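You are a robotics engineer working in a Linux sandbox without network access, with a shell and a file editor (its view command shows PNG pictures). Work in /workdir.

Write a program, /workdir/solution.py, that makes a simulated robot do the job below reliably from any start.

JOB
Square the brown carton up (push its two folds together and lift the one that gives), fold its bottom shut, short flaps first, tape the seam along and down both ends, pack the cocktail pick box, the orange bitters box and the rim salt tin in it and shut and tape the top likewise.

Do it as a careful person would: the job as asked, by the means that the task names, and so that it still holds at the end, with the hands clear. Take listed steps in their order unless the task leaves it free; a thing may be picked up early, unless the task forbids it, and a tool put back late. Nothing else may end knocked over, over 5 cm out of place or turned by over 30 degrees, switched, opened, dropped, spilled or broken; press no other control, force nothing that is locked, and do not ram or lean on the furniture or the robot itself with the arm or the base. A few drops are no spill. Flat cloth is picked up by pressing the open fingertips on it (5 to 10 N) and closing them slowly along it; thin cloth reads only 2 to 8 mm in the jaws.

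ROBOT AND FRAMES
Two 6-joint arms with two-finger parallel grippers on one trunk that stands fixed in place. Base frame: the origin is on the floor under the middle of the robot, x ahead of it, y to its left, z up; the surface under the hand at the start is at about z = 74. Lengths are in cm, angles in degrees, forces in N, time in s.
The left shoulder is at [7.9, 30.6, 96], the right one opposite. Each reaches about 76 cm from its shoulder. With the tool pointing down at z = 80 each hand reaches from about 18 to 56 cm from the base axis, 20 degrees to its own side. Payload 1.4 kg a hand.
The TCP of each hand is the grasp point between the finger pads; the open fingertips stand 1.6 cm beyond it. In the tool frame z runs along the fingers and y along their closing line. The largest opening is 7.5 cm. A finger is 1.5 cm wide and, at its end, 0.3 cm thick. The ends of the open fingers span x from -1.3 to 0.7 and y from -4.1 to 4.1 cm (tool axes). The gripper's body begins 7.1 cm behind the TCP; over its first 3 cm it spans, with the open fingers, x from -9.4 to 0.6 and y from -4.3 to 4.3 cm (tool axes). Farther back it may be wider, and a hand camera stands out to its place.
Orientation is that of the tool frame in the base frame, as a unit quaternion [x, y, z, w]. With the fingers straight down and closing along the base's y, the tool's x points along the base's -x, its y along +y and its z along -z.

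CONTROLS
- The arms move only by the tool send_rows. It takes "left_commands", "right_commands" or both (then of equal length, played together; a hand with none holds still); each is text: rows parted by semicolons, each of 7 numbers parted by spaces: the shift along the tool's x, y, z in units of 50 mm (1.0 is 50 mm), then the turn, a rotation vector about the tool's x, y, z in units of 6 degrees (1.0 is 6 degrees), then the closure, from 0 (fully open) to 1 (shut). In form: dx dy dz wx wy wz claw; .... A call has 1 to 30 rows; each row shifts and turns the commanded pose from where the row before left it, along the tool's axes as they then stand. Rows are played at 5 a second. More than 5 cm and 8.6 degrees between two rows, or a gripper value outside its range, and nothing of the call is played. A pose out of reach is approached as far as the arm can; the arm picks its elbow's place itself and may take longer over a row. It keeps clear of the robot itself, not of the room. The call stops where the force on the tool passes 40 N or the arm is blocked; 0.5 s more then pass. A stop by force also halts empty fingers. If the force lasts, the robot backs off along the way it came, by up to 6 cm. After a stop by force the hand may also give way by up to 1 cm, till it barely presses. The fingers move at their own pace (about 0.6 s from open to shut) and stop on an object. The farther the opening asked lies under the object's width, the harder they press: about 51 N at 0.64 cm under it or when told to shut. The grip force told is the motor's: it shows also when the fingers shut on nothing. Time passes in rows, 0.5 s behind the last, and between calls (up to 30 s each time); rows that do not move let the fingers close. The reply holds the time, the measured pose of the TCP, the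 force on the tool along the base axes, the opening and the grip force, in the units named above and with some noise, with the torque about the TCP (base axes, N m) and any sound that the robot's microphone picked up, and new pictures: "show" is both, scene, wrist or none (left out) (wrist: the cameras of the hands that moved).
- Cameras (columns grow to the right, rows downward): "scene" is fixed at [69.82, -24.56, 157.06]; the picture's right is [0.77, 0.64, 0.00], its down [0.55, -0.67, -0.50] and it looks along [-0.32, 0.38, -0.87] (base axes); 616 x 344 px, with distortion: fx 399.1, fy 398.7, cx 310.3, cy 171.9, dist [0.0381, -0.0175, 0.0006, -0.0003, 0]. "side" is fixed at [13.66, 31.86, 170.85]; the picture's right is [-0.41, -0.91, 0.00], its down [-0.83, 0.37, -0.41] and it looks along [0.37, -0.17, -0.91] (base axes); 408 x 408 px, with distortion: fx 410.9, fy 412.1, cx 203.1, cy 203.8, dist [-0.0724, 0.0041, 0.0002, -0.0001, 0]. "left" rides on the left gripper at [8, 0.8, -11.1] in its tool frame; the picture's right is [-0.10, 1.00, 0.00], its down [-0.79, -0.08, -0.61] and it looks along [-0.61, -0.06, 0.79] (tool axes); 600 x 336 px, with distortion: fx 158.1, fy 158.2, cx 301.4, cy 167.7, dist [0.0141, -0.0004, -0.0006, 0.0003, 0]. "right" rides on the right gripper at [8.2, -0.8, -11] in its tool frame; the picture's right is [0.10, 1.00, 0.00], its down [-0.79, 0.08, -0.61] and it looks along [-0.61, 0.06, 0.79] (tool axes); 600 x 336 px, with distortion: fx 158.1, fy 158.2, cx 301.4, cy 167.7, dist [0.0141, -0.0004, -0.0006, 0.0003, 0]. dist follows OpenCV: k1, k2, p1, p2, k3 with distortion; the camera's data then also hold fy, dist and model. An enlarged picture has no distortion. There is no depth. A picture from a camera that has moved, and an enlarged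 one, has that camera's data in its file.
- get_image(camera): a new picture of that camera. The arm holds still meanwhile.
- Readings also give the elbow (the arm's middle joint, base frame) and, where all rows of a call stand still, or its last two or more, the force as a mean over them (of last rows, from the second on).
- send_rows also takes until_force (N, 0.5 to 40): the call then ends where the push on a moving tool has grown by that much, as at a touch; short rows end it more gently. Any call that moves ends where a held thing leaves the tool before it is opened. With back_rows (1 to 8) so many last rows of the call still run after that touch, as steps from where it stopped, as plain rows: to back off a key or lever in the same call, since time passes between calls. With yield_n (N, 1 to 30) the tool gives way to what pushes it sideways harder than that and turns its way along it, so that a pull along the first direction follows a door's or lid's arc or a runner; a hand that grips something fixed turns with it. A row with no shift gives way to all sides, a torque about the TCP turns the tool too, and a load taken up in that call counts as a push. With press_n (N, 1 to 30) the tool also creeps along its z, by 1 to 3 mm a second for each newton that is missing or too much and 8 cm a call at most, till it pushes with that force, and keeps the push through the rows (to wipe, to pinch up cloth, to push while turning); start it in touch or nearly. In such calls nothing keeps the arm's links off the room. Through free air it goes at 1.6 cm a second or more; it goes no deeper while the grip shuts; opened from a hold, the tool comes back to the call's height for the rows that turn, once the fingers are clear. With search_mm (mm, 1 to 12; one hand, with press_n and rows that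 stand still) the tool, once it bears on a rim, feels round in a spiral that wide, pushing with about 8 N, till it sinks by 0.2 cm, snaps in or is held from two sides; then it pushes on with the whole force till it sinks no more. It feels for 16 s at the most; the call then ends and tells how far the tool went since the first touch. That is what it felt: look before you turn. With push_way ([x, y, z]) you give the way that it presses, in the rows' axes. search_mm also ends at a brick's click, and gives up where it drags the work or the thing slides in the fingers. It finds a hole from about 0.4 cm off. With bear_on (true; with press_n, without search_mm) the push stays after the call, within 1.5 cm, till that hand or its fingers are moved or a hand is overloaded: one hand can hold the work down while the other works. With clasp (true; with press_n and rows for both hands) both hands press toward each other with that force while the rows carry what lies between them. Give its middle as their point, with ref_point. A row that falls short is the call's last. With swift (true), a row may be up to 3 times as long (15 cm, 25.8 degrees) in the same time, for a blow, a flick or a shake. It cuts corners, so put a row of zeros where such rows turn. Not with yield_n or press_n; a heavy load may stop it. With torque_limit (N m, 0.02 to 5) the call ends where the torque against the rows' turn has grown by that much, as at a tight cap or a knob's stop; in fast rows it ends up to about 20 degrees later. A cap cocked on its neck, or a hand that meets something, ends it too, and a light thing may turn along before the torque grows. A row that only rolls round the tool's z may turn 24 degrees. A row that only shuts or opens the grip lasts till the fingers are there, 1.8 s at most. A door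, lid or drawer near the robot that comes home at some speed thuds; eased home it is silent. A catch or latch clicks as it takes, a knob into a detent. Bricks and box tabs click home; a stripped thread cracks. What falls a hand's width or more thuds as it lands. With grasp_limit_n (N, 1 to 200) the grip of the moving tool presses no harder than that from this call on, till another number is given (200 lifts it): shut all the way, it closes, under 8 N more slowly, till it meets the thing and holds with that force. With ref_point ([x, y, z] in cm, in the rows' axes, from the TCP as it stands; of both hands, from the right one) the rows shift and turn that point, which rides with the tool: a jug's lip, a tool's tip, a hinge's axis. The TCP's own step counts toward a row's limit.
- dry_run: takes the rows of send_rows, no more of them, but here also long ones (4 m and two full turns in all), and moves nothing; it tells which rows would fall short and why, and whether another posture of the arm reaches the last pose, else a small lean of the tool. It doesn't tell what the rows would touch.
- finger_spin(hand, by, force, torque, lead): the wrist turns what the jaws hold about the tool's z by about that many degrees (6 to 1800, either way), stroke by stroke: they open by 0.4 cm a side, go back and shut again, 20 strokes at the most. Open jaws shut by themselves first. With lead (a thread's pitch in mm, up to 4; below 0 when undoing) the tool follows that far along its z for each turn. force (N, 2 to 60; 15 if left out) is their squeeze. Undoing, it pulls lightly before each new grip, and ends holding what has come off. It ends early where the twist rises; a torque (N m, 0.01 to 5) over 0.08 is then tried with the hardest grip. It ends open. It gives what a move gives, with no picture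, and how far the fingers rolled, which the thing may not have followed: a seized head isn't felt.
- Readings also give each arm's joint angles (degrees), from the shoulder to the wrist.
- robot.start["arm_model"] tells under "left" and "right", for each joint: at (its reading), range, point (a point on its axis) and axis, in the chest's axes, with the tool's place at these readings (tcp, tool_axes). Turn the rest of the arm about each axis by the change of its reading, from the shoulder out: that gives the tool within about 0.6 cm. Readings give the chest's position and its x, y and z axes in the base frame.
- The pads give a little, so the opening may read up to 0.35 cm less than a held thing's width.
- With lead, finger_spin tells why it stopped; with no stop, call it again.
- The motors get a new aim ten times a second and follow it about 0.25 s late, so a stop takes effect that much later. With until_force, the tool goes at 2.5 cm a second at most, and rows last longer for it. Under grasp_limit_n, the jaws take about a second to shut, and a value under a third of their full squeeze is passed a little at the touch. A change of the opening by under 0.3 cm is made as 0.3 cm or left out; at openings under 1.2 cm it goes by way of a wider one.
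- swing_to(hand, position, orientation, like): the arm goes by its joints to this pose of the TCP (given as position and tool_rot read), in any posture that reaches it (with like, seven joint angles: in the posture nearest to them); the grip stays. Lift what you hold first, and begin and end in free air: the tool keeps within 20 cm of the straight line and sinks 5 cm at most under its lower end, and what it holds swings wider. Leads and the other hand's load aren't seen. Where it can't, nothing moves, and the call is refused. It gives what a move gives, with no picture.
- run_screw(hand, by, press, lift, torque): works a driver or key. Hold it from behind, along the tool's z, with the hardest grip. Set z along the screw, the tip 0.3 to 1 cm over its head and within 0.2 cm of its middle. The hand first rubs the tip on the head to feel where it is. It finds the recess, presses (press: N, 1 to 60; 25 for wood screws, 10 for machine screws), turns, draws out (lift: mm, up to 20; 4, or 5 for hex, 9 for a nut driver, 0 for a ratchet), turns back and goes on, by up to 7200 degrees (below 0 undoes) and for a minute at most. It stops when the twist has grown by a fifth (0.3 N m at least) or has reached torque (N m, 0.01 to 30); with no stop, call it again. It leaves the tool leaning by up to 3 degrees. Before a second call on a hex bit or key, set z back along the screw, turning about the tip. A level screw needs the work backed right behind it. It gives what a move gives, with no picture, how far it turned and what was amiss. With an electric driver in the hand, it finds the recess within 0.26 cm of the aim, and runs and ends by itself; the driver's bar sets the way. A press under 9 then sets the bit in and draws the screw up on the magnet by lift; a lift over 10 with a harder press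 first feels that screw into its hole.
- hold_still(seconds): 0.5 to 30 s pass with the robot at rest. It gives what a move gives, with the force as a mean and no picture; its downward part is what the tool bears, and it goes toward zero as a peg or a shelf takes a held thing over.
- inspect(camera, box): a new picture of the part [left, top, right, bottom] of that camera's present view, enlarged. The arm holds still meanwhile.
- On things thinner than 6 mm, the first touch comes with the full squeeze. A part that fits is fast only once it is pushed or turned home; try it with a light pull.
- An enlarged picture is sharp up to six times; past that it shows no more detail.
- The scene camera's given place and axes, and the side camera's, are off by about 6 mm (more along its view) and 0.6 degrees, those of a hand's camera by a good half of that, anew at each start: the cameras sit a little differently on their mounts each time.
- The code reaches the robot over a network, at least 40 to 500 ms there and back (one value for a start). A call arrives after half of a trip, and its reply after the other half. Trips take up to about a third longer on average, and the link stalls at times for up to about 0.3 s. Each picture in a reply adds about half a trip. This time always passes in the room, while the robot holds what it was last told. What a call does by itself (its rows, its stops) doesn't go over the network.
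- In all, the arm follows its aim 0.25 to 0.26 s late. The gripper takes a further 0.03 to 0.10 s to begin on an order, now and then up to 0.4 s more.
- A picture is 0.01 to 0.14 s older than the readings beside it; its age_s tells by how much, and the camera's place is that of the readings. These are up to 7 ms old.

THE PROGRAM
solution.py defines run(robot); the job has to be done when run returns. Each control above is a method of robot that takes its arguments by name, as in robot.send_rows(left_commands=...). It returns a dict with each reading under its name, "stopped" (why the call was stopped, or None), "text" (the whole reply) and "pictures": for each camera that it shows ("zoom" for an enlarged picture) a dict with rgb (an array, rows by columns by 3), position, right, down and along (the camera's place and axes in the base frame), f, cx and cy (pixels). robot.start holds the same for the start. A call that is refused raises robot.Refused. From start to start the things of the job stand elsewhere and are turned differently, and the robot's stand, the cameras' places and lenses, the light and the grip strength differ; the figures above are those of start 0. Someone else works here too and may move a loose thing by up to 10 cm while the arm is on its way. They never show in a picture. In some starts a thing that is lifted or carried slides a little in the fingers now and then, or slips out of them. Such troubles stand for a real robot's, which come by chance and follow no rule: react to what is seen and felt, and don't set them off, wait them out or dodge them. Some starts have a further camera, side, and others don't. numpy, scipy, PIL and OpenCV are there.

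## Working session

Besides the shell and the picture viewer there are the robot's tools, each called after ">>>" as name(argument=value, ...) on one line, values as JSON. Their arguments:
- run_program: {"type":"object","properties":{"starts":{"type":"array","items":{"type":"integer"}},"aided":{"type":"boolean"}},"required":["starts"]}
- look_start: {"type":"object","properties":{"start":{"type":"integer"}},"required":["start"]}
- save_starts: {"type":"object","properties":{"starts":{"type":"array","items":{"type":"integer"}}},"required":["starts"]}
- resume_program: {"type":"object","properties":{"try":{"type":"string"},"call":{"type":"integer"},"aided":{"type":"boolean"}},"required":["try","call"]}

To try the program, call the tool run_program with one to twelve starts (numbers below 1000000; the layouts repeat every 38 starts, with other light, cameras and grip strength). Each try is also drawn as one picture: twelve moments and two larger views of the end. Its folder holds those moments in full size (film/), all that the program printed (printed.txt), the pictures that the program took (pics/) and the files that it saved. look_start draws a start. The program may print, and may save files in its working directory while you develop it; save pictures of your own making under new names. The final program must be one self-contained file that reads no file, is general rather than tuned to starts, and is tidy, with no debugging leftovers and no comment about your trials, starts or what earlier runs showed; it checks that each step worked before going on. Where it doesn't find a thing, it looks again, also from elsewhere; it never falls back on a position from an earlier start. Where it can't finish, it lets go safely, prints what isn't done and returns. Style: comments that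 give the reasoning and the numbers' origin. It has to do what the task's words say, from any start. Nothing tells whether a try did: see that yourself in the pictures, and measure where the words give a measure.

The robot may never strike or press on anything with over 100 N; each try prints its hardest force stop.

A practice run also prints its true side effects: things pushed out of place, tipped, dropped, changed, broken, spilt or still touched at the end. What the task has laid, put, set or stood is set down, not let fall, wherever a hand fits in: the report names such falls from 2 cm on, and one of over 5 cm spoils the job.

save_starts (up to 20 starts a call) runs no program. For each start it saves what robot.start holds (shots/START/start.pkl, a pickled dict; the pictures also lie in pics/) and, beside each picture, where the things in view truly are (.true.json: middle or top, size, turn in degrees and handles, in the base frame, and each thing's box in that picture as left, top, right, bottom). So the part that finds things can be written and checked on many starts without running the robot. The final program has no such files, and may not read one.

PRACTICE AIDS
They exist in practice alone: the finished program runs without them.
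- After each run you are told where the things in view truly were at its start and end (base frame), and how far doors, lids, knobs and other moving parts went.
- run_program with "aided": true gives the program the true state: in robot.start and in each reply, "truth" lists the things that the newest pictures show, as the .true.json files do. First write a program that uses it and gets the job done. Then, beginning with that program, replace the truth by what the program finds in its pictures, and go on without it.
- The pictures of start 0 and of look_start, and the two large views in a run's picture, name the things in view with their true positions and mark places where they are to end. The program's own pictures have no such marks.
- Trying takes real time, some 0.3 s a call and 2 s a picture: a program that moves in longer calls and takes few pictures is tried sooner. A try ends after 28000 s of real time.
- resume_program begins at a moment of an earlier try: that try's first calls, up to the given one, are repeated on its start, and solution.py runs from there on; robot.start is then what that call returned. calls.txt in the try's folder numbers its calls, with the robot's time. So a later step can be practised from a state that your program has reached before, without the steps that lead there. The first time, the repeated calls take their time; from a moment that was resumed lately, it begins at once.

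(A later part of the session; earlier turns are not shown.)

```bash
cd /workdir && cat src/g_bench.py src/h_survey.py
```

```text
# ---------------------------------------------------------------- the workbench

# Drawn back over their shoulders, the arms hide little of the table.
PARKED = vec(-8, -25, 112, 62, 0, 0)
# The room that a ball likes to have: little at a fingertip, whose place is known best.
ROOM = np.concatenate([np.full((PART_OF < 4).sum(), 2.), np.clip(.3 + .1 * norm(HAND[:, :3] - TIP), 0, 1.5)])
GUARDED = RADII + .7 * (PART_OF < 5)  # the robot stops its links well short of the other arm's
STEPS = np.s_
ENOUGH = .2  # the least share of the room and the leeway it likes with which a move is made
FAIR = .45  # with this share, no better place for the work is looked for


def aligned_to(x, z):
    """The turn that takes a tool's x and z to these directions."""
    return pose(r=np.column_stack([x, np.cross(z, x), z]))


DOWN = aligned_to(-EX, -EZ)


def table_of(steps):
    """A list over steps of poses over options, as one table [option, step]."""
    return np.stack(np.broadcast_arrays(*steps), -3).reshape(-1, len(steps), 4, 4)


class Stroke:
    """The ways in which a hand might do its part of a step, in the frame of the thing it works on.

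    tools[option, step] are the hand's poses, and for each step there is the thing's model, the
    jaws' opening and the force that the point touch exerts. So many balls of each finger as
    touching says may meet the thing and the table. liking ranks options that all have room.
    grasps numbers the options by how the hand holds the thing. With slack, the hand may come that much nearer.
    """

    def __init__(self, tools, scenes, widths=0., forces=(0, 0, 0), touch=TIP, touching=2, liking=0., cargo=NOTHING,
                 grasps=0, slack=0.):
        options, steps = tools.shape[:2]
        self.widths, self.forces = np.zeros(steps) + widths, np.zeros((steps, 3)) + forces
        self.scenes, self.touch, self.cargo, self.slack = scenes, touch, cargo, slack
        self.shy = np.ones(len(RADII) + len(cargo), bool)
        self.shy[len(RADII):] = False
        for finger in (6, 7):
            self.shy[np.flatnonzero(PART_OF == finger)[:touching]] = False
        mine = np.flatnonzero(PART_OF >= 4)
        merit = np.ones(options)
        for step in np.random.default_rng(0).permutation(steps):
            left = merit > ENOUGH
            room = gaps(at(tools[left, step], hand_balls(self.widths[step])), scenes[step]) - HAND[:, 3] + slack
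            through = room.min(1) < -.8  # more than the balls stand out from the real finger
            merit[left] = np.minimum(merit[left], (room / ROOM[mine])[:, self.shy[mine]].min(1)) * ~through
        keep = merit > ENOUGH
        self.tools, self.merit, self.liking = tools[keep], merit[keep], (np.zeros(options) + liking)[keep]
        self.grasps = (np.zeros(options, int) + grasps)[keep]


class Plan:
    """One option of a stroke, for one arm, with the thing in the given frame (or frames, step by step)."""

    def __init__(self, hand, stroke, option, frames, merit, balls):
        self.hand, self.stroke, self.tools, self.merit = hand, stroke, stroke.tools[option], merit
        self.frames, self.grasp = np.broadcast_to(frames, self.tools.shape), stroke.grasps[option]
        self.liking, self.balls, self.radii = stroke.liking[option], balls, np.append(GUARDED, stroke.cargo[:, 3])


def liked(result):
    merit, plans = result
    return merit + sum(plan.liking for plan in plans)


def best_pair(plans, others):
    """The best two plans, for different hands, that can be played together, and their merit."""
    if len(plans) > len(others):
        merit, pair = best_pair(others, plans)
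        return merit, pair[::-1]
    best = -1, -1, ()
    if plans:
        balls = np.array([other.balls for other in others], np.float32)
        merits, likings = np.array([(other.merit, other.liking) for other in others]).T
        for plan in plans:
            hopeful = np.flatnonzero(np.minimum(plan.merit, merits) + plan.liking + likings > best[0] + .02)
            if len(hopeful):
                apart = gap_between(plan.balls, plan.radii, balls[hopeful], others[0].radii).min(1)
                merit = np.minimum(np.minimum(plan.merit, merits[hopeful]), (apart - 1) / 2.5)
                score = np.where(merit > ENOUGH, merit + plan.liking + likings[hopeful], -1)
                if score.max() > best[0]:
                    best = score.max(), merit[score.argmax()], (plan, others[hopeful[score.argmax()]])
    return best[1:]


class Bench:
    """What stands where, and how the hands move among it."""

    def __init__(self, rig):
        self.rig, self.random = rig, np.random.default_rng(0)
        self.poses, self.models, self.walls, self.off_table = {}, dict(MODELS), [], []
        self.cargo, self.held, self.packed = {hand: NOTHING for hand in HANDS}, {}, {}
        self.folds, self.side, self.homes = dict(opening=2, upper=OPEN, lower=OPEN), 1, {}

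    def solids(self, *left_out):
        return [part for name, t in self.poses.items() if name not in left_out for part in moved(t, self.models[name])]

    def body(self, hand):
        return Body(self.rig.arms[hand], self.rig.opening(hand), self.cargo[hand])

    def plans(self, hand, stroke, frames, things=(CARTON,), most=120):
        """The stroke's options that the arm can follow, best first. The things are those it works with."""
        arm = self.rig.arms[hand]
        frames = np.broadcast_to(frames, stroke.tools.shape[1:])
        some = np.unique(np.linspace(0, len(frames) - 1, 6).round().astype(int))
        options = np.arange(len(stroke.tools))
        for step in some[[0, -1]]:
            options = options[arm.leeway(arm.joints(frames[step] @ stroke.tools[options, step])) > 8 * ENOUGH]
        q = arm.joints(frames @ stroke.tools[options])
        merit = np.minimum(stroke.merit[options], arm.leeway(q).min(1) / 8)
        merit[(np.abs(np.diff(q, axis=1)) > 40).any((1, 2))] = 0
        picks = np.argsort(-merit - stroke.liking[options] - .3 * (options * .618 % 1))  # mixed, so as not to be all alike
        picks = picks[merit[picks] > ENOUGH][:most]
        if not len(picks):
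            return []
        q, options = q[picks], options[picks]
        forces = (frames[:, :3, :3] @ stroke.forces[..., None])[..., 0]
        led = q + arm.torques(q, [(6, stroke.touch, forces)]) * (SOFTNESS + arm.flex)
        body = Body(arm, stroke.widths[some], stroke.cargo)
        balls = body.balls(q[:, some])
        room = gaps(balls, self.solids(*things) + self.walls + CEILING)
        room[..., stroke.shy] = np.minimum(room, balls[..., 2] - TABLE)[..., stroke.shy]
        for i in {0, len(some) // 2, len(some) - 1}:
            thing, links = moved(frames[some[i]], stroke.scenes[some[i]]), body.part < 4
            slack = 3 * stroke.slack  # the links' balls are coarser than the hand's
            room[:, i, links] = np.minimum(room[:, i, links], gaps(balls[:, i, links], thing) + slack)
        room = (room - body.radii) / np.append(ROOM, np.ones(len(stroke.cargo)))
        merit = np.minimum.reduce([merit[picks], (arm.leeway(led).min(1) + 3) / 8, room[..., body.part > 0].min((1, 2)),
                                   own_gap(body, balls).min(1) / 2.5])
        return [Plan(hand, stroke, options[i], frames, merit[i], balls[i])
                for i in np.argsort(-merit - stroke.liking[options]) if merit[i] > ENOUGH]

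    def room(self, hand):
        """The function that tells how much room the arm has in a posture."""
        body, other = self.body(hand), self.body(OTHER[hand])
        there, solids = other.balls(self.rig.aim[OTHER[hand]]), self.solids() + self.walls + TABLE_TOP + CEILING

        def room(q):
            balls = body.balls(q)
            return np.minimum.reduce([(gaps(balls, solids) - body.radii)[..., body.part > 0].min(-1), own_gap(body, balls) + 1,
                                      gap_between(balls, body.radii, there, other.radii)])
        return room

    def go(self, hand, goal, speed=22., wanted=3.):
        if np.abs(goal - self.rig.aim[hand]).max() < .05:
            return
        path = route(self.rig.aim[hand], goal, self.room(hand), wanted, self.random)
        if path is None:
            raise Trouble(f"the {hand} arm finds no free way")
        self.rig.move({hand: np.repeat(path[1:], 2, 0)}, speed)  # a row's pause at each bend

    def grip(self, widths, **options):
        widths = {hand: width for hand, width in widths.items() if abs(width - self.rig.width[hand]) > .01}
        if widths:
            self.rig.move({hand: [self.rig.aim[hand]] for hand in widths}, widths=widths, rest=4, **options)

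    def postures(self, plan):
        return self.rig.arms[plan.hand].joints(plan.frames @ plan.tools)

    def lag(self, plan):
        """How far the hand's working point is from where the plan ends."""
        touch = plan.stroke.touch
        return norm(at(self.rig.tool(plan.hand), touch) - at(plan.frames[-1] @ plan.tools[-1], touch))

    def stand_by(self, hand, plan=None):
        """Draw the arm back, out of the plan's way, with its camera toward the carton as far as may be."""
        toward = angle(*(place(self.poses[CARTON]) - MOUNT[hand])[1::-1])
        lean, turn = choices((0, 25, 45), np.arange(0, 130, 10) * (1 if hand == LEFT else -1))
        q = PARKED + np.outer(toward - PARKED[0] + turn, (1, 0, 0, 0, 0, 0)) + np.outer(lean, (0, 1, -.5, 0, 0, 0))
        q = q[self.rig.arms[hand].leeway(q) > 5]
        body, room = self.body(hand), self.room(hand)(q)
        if plan:
            room = np.minimum(room, gap_between(body.balls(q)[:, None], body.radii, plan.balls, plan.radii).min(1) / 2)
        self.go(hand, q[np.minimum(room, 3.5).argmax()])

    def draw_back(self):
        for hand in 2 * HANDS:  # either may be in the other's way
            with contextlib.suppress(Trouble):
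                self.stand_by(hand)

    @contextlib.contextmanager
    def attempt(self):
        """For moves whose outcome is looked at afterward: if one is cut short, the hands draw back."""
        try:
            yield
        except Blocked as reason:
            note('BLOCKED', reason, ctruth())
            self.draw_back()

    def clear_way(self, plan):
        other = self.body(OTHER[plan.hand])
        if gap_between(plan.balls, plan.radii, other.balls(self.rig.aim[other.arm.hand]), other.radii).min() < 5:
            self.stand_by(other.arm.hand, plan)

    def ready(self, *plans):
        """Bring the hands to the beginnings of their plans, and an idle hand out of the way."""
        self.grip({plan.hand: plan.stroke.widths[0] for plan in plans if plan.stroke.widths[0] < self.rig.width[plan.hand]})
        self.clear_way(plans[0])
        for plan in plans:
            self.go(plan.hand, self.postures(plan)[0])
        self.grip({plan.hand: plan.stroke.widths[0] for plan in plans})

    def play(self, plans, part=STEPS[1:], speed=5., **options):
        """Play that part of the plans' steps."""
        forces = {plan: (plan.frames[:, :3, :3] @ plan.stroke.forces[..., None])[part, :, 0] for plan in plans}
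        self.rig.move({plan.hand: self.postures(plan)[part] for plan in plans}, speed,
                      {plan.hand: [(plan.stroke.touch, forces[plan])] for plan in plans},
                      {plan.hand: plan.stroke.widths[part] for plan in plans}, **options)


# ---------------------------------------------------------------- the survey

CAMERA = shift(8, 0, -11) @ ry(-37.5) @ rz(90)  # a hand's camera in the tool's frame


def lookouts(bench, hand, middle, count):
    """Postures, as unlike each other as may be, in which the hand's camera looks down at the middle."""
    rig = bench.rig
    q = bench.random.uniform(LOW + 12, HIGH - 12, (200000, 6))
    q[:, 0] = angle(*(middle - MOUNT[hand])[1::-1]) + q[:, 0] / 3
    eyes = rig.arms[hand].tool(q) @ CAMERA
    x, y, z = at(inv(eyes), middle).T
    # The fingers fill the lower half of the picture.
    aimed = (np.abs(x) < .7 * z) & (np.abs(y + .45 * z) < .22 * z) & (z > 23) & (z < 45)
    sights = place(eyes) - middle
    q = q[aimed & (unit(sights)[:, 2] > .65) & (gaps(middle + sights / 4, TRUNK) > 3)]
    q = q[bench.room(hand)(q) > 3.5]
    chosen = list(q[:1])
    while len(chosen) < min(count, len(q)):
        chosen.append(q[norm((q[:, None] - chosen) / q.std(0)).min(1).argmax()])
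    return chosen


def tour(bench, hand, middle, count):
    views, postures = [], lookouts(bench, hand, middle, count)
    while postures:
        bench.go(hand, postures.pop(norm(postures - bench.rig.aim[hand]).argmin()))
        views.append(bench.rig.view(hand))
    bench.go(hand, PARKED)
    return views


def aligned(view, flat):
    """The flat carton's outline in a view whose camera may be several degrees off; None if it does not show."""
    seeming, _ = find(FLAT, [view], place(flat), 8, heading(flat) + np.arange(-12, 13, 6))
    view.eye = flat @ inv(seeming) @ view.eye
    view.balls = at(flat @ inv(seeming), view.balls)
    model = moved(flat, FLAT)
    for reach in (1.5, .8, .4, .3):
        outline = Outline(view, model).match(reach)
        x = solve(lambda x: outline.misses(model, view.eye @ nudge(x)), np.zeros(6), (2, 2, 2, 4, 4, 4), reach / 2)
        view.balls = at(view.eye @ nudge(x) @ inv(view.eye), view.balls)
        view.eye = view.eye @ nudge(x)
    agreed = (np.abs(outline.misses(model)) < .2).sum()
    return outline if agreed > max(50, .65 * len(outline.part)) else None


def adjust(bench, outlines, names, scales):
    """Fit the arms' faults, the fixed cameras' seats and the named things' places to the outlines."""
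    rig, poses = bench.rig, [bench.poses[name] for name in names]
    cameras = list(HANDS) + list(rig.seats)
    x = [rig.arms[hand].faults - FAULTS for hand in HANDS] + list(rig.seats.values()) + [np.zeros(3 * len(names))]
    cuts = np.cumsum([len(part) for part in x])[:-1]
    spread = np.concatenate(2 * [FAULT_SPREADS] + len(rig.seats) * [(.6, .6, 1, .6, .6, .6)] + len(names) * [(3, 3, 10)])

    @functools.cache
    def model(slides):
        return [part for name, t, slide in zip(names, poses, np.reshape(slides, (-1, 3)))
                for part in moved(slid(t, slide), bench.models[name])]

    @functools.cache
    def seen_by(camera, faults, slides):
        mine = [outline for outline in outlines if outline.view.camera == camera]
        if not mine:
            return []
        told = np.array([outline.view.told for outline in mine])
        if camera in HANDS:
            read = np.array([outline.view.stance[camera][0] for outline in mine])
            eyes = hand_eye(Arm(camera, FAULTS + faults), read, told)
        else:
            eyes = told @ nudge(faults)
        return np.concatenate([outline.misses(model(slides), eye) for outline, eye in zip(mine, eyes)])

    def misses(x):
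        *faults, slides = map(tuple, np.split(x, cuts))
        return np.concatenate([seen_by(camera, mine, slides) for camera, mine in zip(cameras, faults)])

    x = np.concatenate(x)
    for scale in scales:
        x = solve(misses, x, spread, scale, noise=.7)  # neighbouring points err alike, so each counts for little
    left, right, *seats, slides = np.split(x, cuts)
    rig.recalibrate({LEFT: FAULTS + left, RIGHT: FAULTS + right}, dict(zip(rig.seats, seats)))
    bench.poses.update({name: slid(t, slide) for name, t, slide in zip(names, poses, slides.reshape(-1, 3))})


def refine(bench, views, reaches):
    names = [name for name in bench.poses if name != LEAFLET]
    for reach in reaches:
        model, others = bench.solids(LEAFLET), bench.solids(*names)
        outlines = [Outline(view.settle(bench.rig.arms, bench.rig.seats), model, others).match(reach) for view in views]
        adjust(bench, outlines, names, [reach / 2])
    for view in views:
        view.settle(bench.rig.arms, bench.rig.seats)


def edge_points(model):
    return np.concatenate([at(t, shape.points) for shape, t in model if shape.colour])


def top_view(views, points):
    """The median colour that the views show at the points (0 where none does), and how many do."""
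    seen = np.array([view.shows(points) for view in views])
    colours = np.sort([view.read(view.rgb, view.project(points)) for view in views] * seen[..., None], 0)
    count = seen.sum(0)
    return np.take_along_axis(colours, -1 - count[None, ..., None] // 2, 0)[0] + 5, count


def find_room(bench, views, free):
    """Find the two walls of the table's corner and the leaflet. Returns the direction toward the back wall."""
    points = ground((40, 0), 85, TABLE)
    top, count = top_view(views, points)
    near = gaps(points, bench.solids())
    grey = np.median(top[(near > 1.5) & (near < 5) & (count > 2)], 0)
    shades = np.where(count[..., None] > 1, top / grey, np.nan)
    paint = (shades[..., 2] / shades[..., 1]).clip(1.08, 1.25)
    rise = np.nan_to_num(np.stack(np.gradient(paint), -1))

    def wall(direction):
        """The line, beyond what is known to be free, at which the table gives way to blue paint."""
        way = vec(cos(direction), sin(direction), 0)
        nearest = int((free @ way).max())
        sums = np.bincount(np.maximum(np.int32(points @ way + .5) - nearest, 0).ravel(), (rise @ way[:2]).ravel(), 2)[1:]
        return sums.max(), nearest + 1 + sums.argmax()

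    lines, ahead = [wall(direction) for direction in range(360)], int(heading(bench.poses[CARTON]))
    back = max(range(ahead - 55, ahead + 56), key=lambda direction: lines[direction][0] + lines[direction + 90][0])
    bench.walls = [beyond(direction, lines[direction][1]) for direction in (back, back + 90)]

    # The leaflet's foot is a white bar, 44 cm long, with grey table before it and at both its ends.
    white = np.nan_to_num(shades.min(-1) - 1).clip(0, .6)
    possible = (gaps(points, bench.walls) > 10) & (at(rz(-back), points - place(bench.poses[CARTON]))[..., 0] > 10)
    best = []
    for turn in range(back - 50, back + 51, 2):
        x, y, _ = at(rz(-turn), ground((0, 0), 28, 0)).transpose(2, 0, 1)
        bar = (np.abs(x - 1.5) < 1.5) & (np.abs(y) < 22)
        rim = (np.abs(x + 1) < 2.5) & (np.abs(y) < 27) & ((x < -.5) | (np.abs(y) > 23))
        scores = possible * cv2.filter2D(white, -1, bar / bar.sum() - rim / rim.sum())
        best.append((scores.max(), turn, points.reshape(-1, 3)[scores.argmax()]))
    _, turn, foot = max(best)
    bench.poses[LEAFLET] = pose(foot) @ rz(turn) @ shift(-1, 0, 0)  # its lowest strip lies in shadow
    return back


def find_things(bench, views):
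    """Add those of the gun, the goods and their boards that show in the views.

    Returns the likeliest places of those that do not show well enough.
    """
    middle, missing = place(bench.poses[CARTON]), {}
    for name in (PICKS, SALT, BITTERS, TAPE_GUN):
        if name not in bench.poses:
            t, share = find(MODELS[name], views, middle + (BOARD + RESTS[name]) * EZ, 62, TURNS[name], bench.solids())
            note(name, share)
            if share > .3:
                bench.poses[name] = t
            else:
                missing[name] = place(t)
    for name, load in ((GUN_BOARD, TAPE_GUN), (GIFT_BOARD, PICKS)):
        if not missing:
            near = vec(*place(bench.poses[load])[:2], TABLE + BOARD / 2)
            bench.poses[name], _ = find(MODELS[name], views, near, 12, range(0, 180, 8), bench.solids())
    return missing


def find_flat(bench):
    """Roughly where two views agree that the flat carton lies, and the fixed cameras' views."""
    rig, views = bench.rig, []
    for turns in ((0, 0), (0, 50), (-45, -10)):  # an arm may hide it
        rig.move({hand: [PARKED + (turn, 0, 0, 0, 0, 0)] for hand, turn in zip(HANDS, turns)}, 22)
        views += pictures(bench)
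        rig.move({hand: [PARKED] for hand in HANDS}, 22)
        for flat in guesses(FLAT, views, vec(35, 0, TABLE), 45, range(-80, 81, 8), count=2):
            confirmed = sum(bool(aligned(view, flat)) for view in views)
            note('flat', place(flat), heading(flat), confirmed)
            views = [view.settle(rig.arms, rig.seats) for view in views]
            if confirmed > 1:
                return flat, [view for view in views if view.camera in rig.seats]
    raise Trouble("the flat carton is not found")


def survey(bench):
    """Find everything, and learn from the pictures how far the arms are from where they are read."""
    rig = bench.rig
    free = [bench.body(hand).balls(q) for hand in HANDS for q in (rig.aim[hand], PARKED)]
    flat, views = find_flat(bench)
    bench.poses, bench.models[CARTON] = {CARTON: flat}, FLAT
    # Until the room is known, the arms stay high over ground that is known to be free.
    free = np.concatenate(free + [edge_points(moved(flat, FLAT)), list(itertools.product((-6, 14), (-41, 41), [0]))])
    bench.walls = [beyond(a, (free @ (cos(a), sin(a), 0)).max() + 7) for a in range(0, 360, 20)]
    bench.walls += moved(shift(0, 0, 7), TABLE_TOP)
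    middle = place(flat)
    views += [view for hand in HANDS for view in tour(bench, hand, middle, 10)]
    outlines = [outline for outline in (aligned(view, flat) for view in views) if outline]
    for hand in 2 * HANDS:
        if sum(outline.view.camera == hand for outline in outlines) < 5:
            views += (more := tour(bench, hand, middle, 6))
            outlines += [outline for outline in (aligned(view, flat) for view in more) if outline]
    if min(sum(outline.view.camera == hand for outline in outlines) for hand in HANDS) < 3:
        raise Trouble("the flat carton is not found")
    adjust(bench, outlines, [CARTON], (3, 1, .3))
    refine(bench, views, (1.5, 1, .4))

    back = find_room(bench, views, free)
    room, front = rz(back), at(rz(-back), edge_points(bench.solids()))[:, 0].min()
    # In the side wall, from 30 cm before the table, is a door, which needs 17 cm of room.
    side_wall = at(inv(room) @ bench.walls[1][1], -50 * EX)[1]
    walls = bench.walls + [(Shape((50, 17, 100)), room @ shift(front - 32 - 50, side_wall, 100))]
    bench.walls = walls + moved(shift(0, 0, 10), TABLE_TOP)
    missing = {}
    for aside, deeper in ((33, 3), (45, 10), (25, 20)):
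        count = len(views)
        for target in [middle + at(room, (deeper, side * aside, 0)) for side in (1, -1)] + list(missing.values()):
            views += tour(bench, LEFT if at(inv(room), target - middle)[1] > 0 else RIGHT, target, 3)
        missing = find_things(bench, views[:22:3] + views[count:])
        if not missing:
            break
    else:
        raise Trouble("not found: " + ", ".join(missing))
    refine(bench, views, (.8, .4, .3))
    # The table reaches at least as far as what lies on it. Past the job's things, others may lie.
    lying = at(inv(room), edge_points(bench.solids(TAPE_GUN)))
    bench.off_table = [beyond(back + 180, -lying[:, 0].min())]
    bench.walls = walls + [(Shape((200, 50, 6)), room @ shift(0, lying[:, 1].min() - 62, TABLE + 6))]
    set_carton(bench, bench.poses[CARTON] @ LYING)
```

```bash
cd /workdir && cat src/i_carton.py src/j_square.py
```

```text
# ---------------------------------------------------------------- keeping track of the carton

def set_carton(bench, frame=None, **folds):
    """Note where the carton is and how it is folded (the arguments of carton_model)."""
    bench.folds.update(folds)
    bench.models[CARTON] = carton_model(**bench.folds)
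    if frame is not None:
        bench.poses[CARTON] = frame


def turn_frame(bench, turn):
    """Count the carton's walls from its other side, if the turn is 180 degrees."""
    set_carton(bench, bench.poses[CARTON] @ rz(turn), upper=np.roll(bench.folds["upper"], turn // 90))


def pictures(bench):
    return [bench.rig.view(camera) for camera in (*bench.rig.seats, *HANDS)]


def look(bench, flaps=(), skew=1., alternatives=()):
    """Find the carton anew, with the angles of these upper flaps; skew is the doubt about its squareness.

    The alternatives are other ways in which it may stand or be folded. A flap seen against the
    carton has no outline, so an alternative has to match clearly better than what is expected.
    """
    views, others, results = pictures(bench), bench.solids(CARTON), []
    spread = [2, 2, 8, skew] + [10 if i in flaps else .01 for i in range(4)]

    def try_out(frame, opening, upper, lower, doubt=.05):
        x, share, count = fit(lambda x: moved(slid(frame, x), carton_model(opening + x[3], upper + x[4:], lower)),
                              spread, views, others)
        results.append((share * (count > 40) - doubt, slid(frame, x), dict(opening=opening + x[3], upper=upper + x[4:], lower=lower)))

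    states = [{"frame": bench.poses[CARTON], **bench.folds, **change} for change in (dict(doubt=0), *alternatives)]
    for state in states:
        try_out(**state)
    for state in states:
        if max(map(first, results)) < .55:
            level = pose(r=state["frame"][:3, :3])
            model = moved(level, carton_model(state["opening"], state["upper"], state["lower"]))
            for guess in guesses(model, views, place(state["frame"]), 22, range(-88, 89, 8), others):
                try_out(**state | dict(frame=guess @ level))
    if flaps:  # every fold gets its turn in the place that was found
        found = max(results, key=first)[1]
        for state in states:
            try_out(**state | dict(frame=found))
    share, frame, folds = max(results, key=first)
    note('look', vec(*map(first, results)) * 10, (place(frame) - place(bench.poses[CARTON]))[:2], folds['opening'], folds['upper'][list(flaps)], cerr(frame, folds['opening']))
    if share < .35:
        raise Trouble("the carton does not look as it should")
    set_carton(bench, frame, **folds)
    return views


def lowest(frames, points):
    return at(frames, points)[..., 2].min(-1)


def resting(bench, frame):
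    return shift(0, 0, TABLE - lowest(frame, edge_points(bench.models[CARTON]))) @ frame


def spots(bench, frame, turns):
    """Places where the carton, level as in this frame and turned by the turns, stands free; the nearest first."""
    x, y, turn = choices(range(20, 63, 3), range(-45, 46, 3), turns)
    frames = shift(x, y, frame[2, 3]) @ rz(turn) @ pose(r=frame[:3, :3])
    frames = frames[np.argsort(norm(place(frames) - place(frame)) + np.abs(wrap(turn)) / 8)]
    frames = frames[steady(bench, frames)]
    return frames[carton_room(bench, frames) > 2]


def steady(bench, frames):
    return gaps(at(frames, edge_points(bench.models[CARTON][:4])[::4]), bench.off_table).min(-1) > 0


def carton_room(bench, frames):
    return gaps(at(frames, edge_points(bench.models[CARTON])[::5]), bench.solids(CARTON) + bench.walls + TRUNK).min(-1)


def best_of(candidates, judges, good=.85):
    """The candidate whose worst merit is highest, and that merit. The longer the search, the less counts as good."""
    best, judges = (None, ENOUGH), list(judges)
    for tried, candidate in enumerate(candidates):
        worst = 1
        for judge in judges:
            worst = min(worst, judge(candidate))
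            if worst <= best[1]:
                judges.insert(0, judges.pop(judges.index(judge)))  # it is likely to turn down the next one too
                break
        else:
            best = candidate, worst
        if best[1] >= max(good - tried / 4000, ENOUGH + .1):
            break
    return best


def best_plan(bench, stroke, frames, hands=HANDS, **options):
    """The merit of the best plan for either hand, and that plan, in a tuple."""
    plans = [plan for hand in hands for plan in bench.plans(hand, stroke, frames, **options)[:1]]
    best = max(plans, key=lambda plan: plan.merit + plan.liking, default=None)
    return (best.merit, (best,)) if best else (-1, ())


def both_plans(bench, strokes, frames, most=60):
    """The merit of the best plans for the left and the right hand's stroke, and those plans."""
    right = bench.plans(RIGHT, strokes[1], frames, most=most)
    return best_pair(right and bench.plans(LEFT, strokes[0], frames, most=most), right)


def begin(bench, planner, what, **doubts):
    """Bring the hands to the carton, and see that it has stayed put meanwhile. Returns their plans."""
    for _ in range(4):
        frame = bench.poses[CARTON]
        merit, plans = planner(frame)
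        if not plans:
            raise Trouble(f"the hands cannot get at the carton to {what}")
        note(what, merit, [plan.hand for plan in plans])
        bench.ready(*plans)
        look(bench, **doubts)
        change = bench.poses[CARTON] @ inv(frame)
        if max(norm(place(change @ t) - place(t)) for _, t in moved(frame, bench.models[CARTON])) < 1.2:
            for plan in plans:
                plan.frames = change @ plan.frames
            return plans
    raise Trouble("the carton does not stay put")


# ---------------------------------------------------------------- carrying the carton

CARRYING = np.array([0, 1] + 10 * [2] + [1, 0])  # step by step: clear of the carton, at it, holding it


def tips_at(x, y, z, turn):
    """The tool, turned so, with the fingertips at that point."""
    return shift(x, y, z) @ turn @ pose(-TIP)


def pinch(bench, wall):
    """Both open fingertips press a wall; about a single one the carton would swivel."""
    around, tilt, flip = choices(range(0, 360, 15), (30, 42, 54, 66, 78, 90), (0, 180))
    turn, frame = rx(around) @ ry(-tilt) @ rz(flip) @ DOWN, wall_frame(wall, bench.folds["opening"])
    return Stroke(table_of([frame @ tips_at(-gap, 0, .5 * len(bench.packed), turn) for gap in (2.5, .2, .2)])[:, CARRYING],
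                  len(CARRYING) * [bench.models[CARTON]], 6., np.outer((8 + 2 * len(bench.packed)) * (CARRYING == 2), frame[:3, 0]))


def by_the_flap(bench, flap):
    """The jaws take a long flap by its free edge."""
    y, slant, flip = choices((-6, -3, 0, 3, 6), range(-66, 67, 11), (90, 270))
    frame, turn = flap_frame(flap, bench.folds["upper"][flap], bench.folds["opening"]), rx(slant) @ rz(flip) @ DOWN
    return Stroke(table_of([frame @ tips_at(0, y, FLAP + z, turn) for z in (3.5, -2, -2)])[:, CARRYING],
                  len(CARRYING) * [bench.models[CARTON]], 4. * (CARRYING < 2), touching=10, liking=-np.abs(y) / 40)


def carrier(bench):
    """The planner for taking the carton from one frame to another.

    It is carried between both hands once folded flaps brace it; before that, they would squash
    it flat. While it is empty, one hand can lead it by a flap, from which it sags onto the table.
    """
    points, upper = edge_points(bench.models[CARTON]), bench.folds["upper"]
    pinches = [pinch(bench, wall) for wall in range(4) if max(*upper, *bench.folds["lower"]) > 60]
    grips = [by_the_flap(bench, flap) for flap in (0, 2) if upper[flap] < 10 and not bench.packed]

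    def plan(start, goal):
        way, results = np.concatenate([[start], between(start, goal, 7)]), [(-1, ())]
        for height in (1, 7):
            lifted = shift(0, 0, TABLE + height - lowest(way, points)) @ way
            if carton_room(bench, lifted).min() > min(1, carton_room(bench, start) - .1):
                frames = np.concatenate([3 * [start], lifted, 3 * [shift(0, 0, -.15) @ goal]])
                results += [best_plan(bench, grip, frames) for grip in grips if height == 1]
                results += [both_plans(bench, (pinches[wall], pinches[wall - 2]), frames) for wall in range(len(pinches))]
                break
        return max(results, key=first)
    return plan


def carry(bench, planner):
    plans = begin(bench, planner, "carry it")
    with bench.attempt():
        bench.play(plans, STEPS[:2], speed=4)
        bench.play(plans, STEPS[2:3], speed=3, rest=6, grasp_limit_n=20)
        note(ctruth())
        bench.play(plans, STEPS[3:-3], speed=8)
        note(ctruth())
        bench.play(plans, STEPS[-3:-2], speed=4)
        bench.play(plans, STEPS[-2:-1], speed=4, rest=4)
        bench.play(plans, STEPS[-1:])
    start, goal = bench.poses[CARTON], resting(bench, plans[0].frames[-1])
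    set_carton(bench, goal)
    look(bench, skew=5, alternatives=[dict(frame=start)])


def next_stop(bench, carrying, goal):
    """Where the wrists cannot turn the carton as far as the goal in one go, it is set down on the way."""
    frame = bench.poses[CARTON]
    legs = [lambda stop: carrying(frame, stop)[0], lambda stop: carrying(stop, goal)[0]]
    if legs[0](goal) > .3:
        return goal
    stops = spots(bench, between(frame, goal, 2)[0], range(-40, 41, 5))[:1500]
    stop, _ = best_of(stops, legs, .6)
    return best_of(stops, legs[:1], FAIR)[0] if stop is None else stop


def position(bench, planning):
    """Unless a step can be done where the carton is, carry it to where it can. planning(bench) is its planner."""
    for _ in range(5):
        frame, planner, carrying = bench.poses[CARTON], planning(bench), carrier(bench)
        if (merit := planner(frame)[0]) > FAIR:
            break
        goal, better = best_of(spots(bench, frame, range(-90, 91, 10)),
                               [lambda goal: planner(goal)[0], lambda goal: carrying(goal, goal)[0] + .2], .7)
        note('position', merit, better, goal is not None and (place(goal)[:2], round(heading(goal, 1) - 90), round(heading(frame, 1) - 90)))
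        if goal is None or better < merit + .1:
            break
        if (stop := next_stop(bench, carrying, goal)) is None:
            break
        carry(bench, lambda start: carrying(start, stop))
    return planning(bench)


def tipping(bench):
    """The planner for a quarter turn about the carton's length that raises the end which is to be shut."""
    carrying = carrier(bench)

    def plan(frame):
        results = [(-1, ())]
        for goal in resting(bench, frame @ ry(vec(90, -90))):
            if goal[2, 2] > frame[2, 2] + .5 and steady(bench, goal):
                merit, plans = carrying(frame, goal)
                if plans and goal[2, 2] < .5:  # it is best if the next quarter turn can follow at once
                    merit = min(merit, max(plan(goal)[0], ENOUGH + .05))
                results.append((merit, plans))
        return max(results, key=first)
    return plan


def stand_up(bench):
    for _ in range(8):
        if bench.poses[CARTON][2, 2] > .5:
            return
        carry(bench, position(bench, tipping))
    raise Trouble("the carton does not stand up")


# ---------------------------------------------------------------- squaring up
# These strokes are laid out on the table under the carton's lower long wall, with y along the
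# flat carton. Its left fold lies on the table; the right one stands 0.6 cm off it, and gives.

RIGHT_CREASE = vec(0, -10.5, THICK)
RELEASE = 5  # the number of steps in which a squeeze lets go


def in_the_folds(opening, clear=0):
    """Where the tips sit, as (y, z). Past square, the carton rocks up on its right crease."""
    left = RIGHT_CREASE + at(rx(max(opening - 90, 0)), 21 * EY) + (0, .4 + clear, .1 + clear)
    right = RIGHT_CREASE + at(rx(-min(opening, 90)), -15 * EY) + (0, -.2 - clear, -.1 + clear / 2)
    return left[1:], right[1:]


@functools.cache
def squeeze(hand, start):
    """Push on the folds with 15 N, lift the right one, and follow the folds as they near each other.

    The creases spring back by a third, so the carton is pressed past square, to their stop at 135 degrees.
    """
    if start < 8:
        steps = [(2, 0, (11.8, 3), (-26.9, 3)), (2, 0, (11.4, .4), (-26.7, .7)), (2, 0, (11.2, 0), (-26, .7)),
                 (2, 6, (11.2, 0), (-25.3, .7)), (2, 15, (11.2, 0), (-25.3, .7)), (12, 15, (11.2, 0), (-25.3, 3.7))]
    else:
        steps = [(start, 0, *in_the_folds(start, 2.5)), (start, 0, *in_the_folds(start))]
    steps += [(opening, max(3, 10 - opening / 9), *in_the_folds(opening))
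              for opening in (20, 35, 50, 70, 90, 105, 120, 135) if opening > start]
    steps += [(135, 12, *in_the_folds(135))] + [(opening, 0, *in_the_folds(opening)) for opening in (135, 120, 105, 90)]
    steps.append((90, 0, *in_the_folds(85, 3)))
    side = 1 if hand == LEFT else -1
    yaw, pitch, tilt, flip = choices((-20, 0, 20), range(-45, 46, 15), (33, 42), (0, 180))
    table, tools, scenes, forces = pose(ahead_of_middle(start)) @ inv(LYING), [], [], []
    for opening, force, *tips in steps:
        mine, other = np.array(tips)[::side]
        lean = tilt + (hand == LEFT) * min(opening, 90) / 12
        tools.append(table @ tips_at(0, *mine, rz(yaw) @ ry(pitch) @ rx(-side * lean) @ rz(flip) @ DOWN))
        rocked = pose(RIGHT_CREASE) @ rx(max(opening - 90, 0)) @ pose(-RIGHT_CREASE)
        scenes.append(moved(table @ rocked @ LYING @ pose(-ahead_of_middle(opening)), carton_model(opening)))
        forces.append(force * unit(vec(0, *(other - mine))) @ LYING[:3, :3])
    return Stroke(table_of(tools), scenes, forces=forces, touching=4,
                  liking=-np.abs(yaw) / 150 - np.abs(pitch) / 150 - (tilt - 33) / 100)


@functools.cache
def drag():
    """Both open fingertips press on the flat carton, and take it along."""
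    x, y, yaw, pitch = choices((0, 4, 8), (-4.5, 0, 4.5, 9.5), range(0, 360, 20), (-15, 0, 20, 40))
    heights = np.array([3.5] + 8 * [1.1] + [3.5])
    return Stroke(table_of([inv(LYING) @ tips_at(x, y, z, rz(yaw) @ ry(-pitch) @ DOWN) for z in heights]),
                  len(heights) * [carton_model(2)], 7., np.outer(-8 * (heights < 2), LYING[2, :3]),
                  liking=-np.hypot(x, y) / 50 - np.abs(pitch) / 200)


def opened(bench, frame, opening):
    """The carton's frame once it has opened that far, with its lower wall where it is."""
    return frame @ pose(ahead_of_middle(bench.folds["opening"]) - ahead_of_middle(opening))


def squeezing(bench, frame):
    merit, plans = both_plans(bench, [squeeze(hand, round(bench.folds["opening"])) for hand in HANDS], frame)
    room = min(gaps(at(opened(bench, frame, opening), edge_points(carton_model(opening))), bench.solids(CARTON) + TRUNK).min()
               for opening in (45, 90))
    return min(merit + sum(plan.liking for plan in plans), room / 1.5), plans


def dragging(bench, start, goal):
    way = between(start, goal, 7)
    if carton_room(bench, way).min() < min(1, carton_room(bench, start) - .1):
        return -1, ()
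    return best_plan(bench, drag(), np.concatenate([[start, start], way, [goal]]), most=40)


def slide_clear(bench):
    """Slide the flat carton to where both hands can get at its folds and then stand it up, if they cannot here."""
    squared = copy.copy(bench)
    squared.folds, squared.models = dict(bench.folds), dict(bench.models)
    set_carton(squared, opening=90)
    standing = tipping(squared)

    def judge(frame):
        return min(squeezing(bench, frame)[0], max(standing(opened(bench, frame, 90))[0], ENOUGH + .08))

    for _ in range(3):
        frame = bench.poses[CARTON]
        if (merit := judge(frame)) > FAIR:
            return
        goal, better = best_of(spots(bench, frame, range(-60, 61, 10)), [judge, lambda goal: dragging(bench, frame, goal)[0]])
        note('slide', merit, better, place(frame), goal is not None and place(goal))
        if goal is None or better < merit + .15:
            return
        plans = begin(bench, lambda start: dragging(bench, start, goal), "slide it")
        with bench.attempt():
            bench.play(plans, STEPS[:2], speed=4)
            bench.play(plans, STEPS[2:])
        set_carton(bench, plans[0].frames[-1])
        look(bench, alternatives=[dict(frame=frame)])


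def square_up(bench):
    seconds = 2
    for height in (0, .3, -.2, .1, .2, -.1, 0, 0):  # the right fold is only 0.7 cm thick, and may be missed
        if bench.folds["opening"] < 8:
            slide_clear(bench)
        plans = begin(bench, lambda frame: squeezing(bench, frame), "square it up")
        plans[1].frames = shift(0, 0, height) @ plans[1].frames
        with bench.attempt():
            bench.play(plans, STEPS[:-RELEASE], speed=4.5)
            bench.rig.robot.hold_still(seconds=seconds)  # the creases set with time
            note(ctruth())
            bench.play(plans, STEPS[-RELEASE:], speed=7)
        look(bench, skew=10, alternatives=[dict(frame=opened(bench, bench.poses[CARTON], opening), opening=opening)
                                           for opening in (85, 20, 40, 55, 70, 100)])
        if bench.folds["opening"] > 88:
            return
        seconds = min(seconds + 90 - bench.folds["opening"], 30) if bench.folds["opening"] > 70 else seconds
    if bench.folds["opening"] < 80:
        raise Trouble("the carton does not stay square")
```

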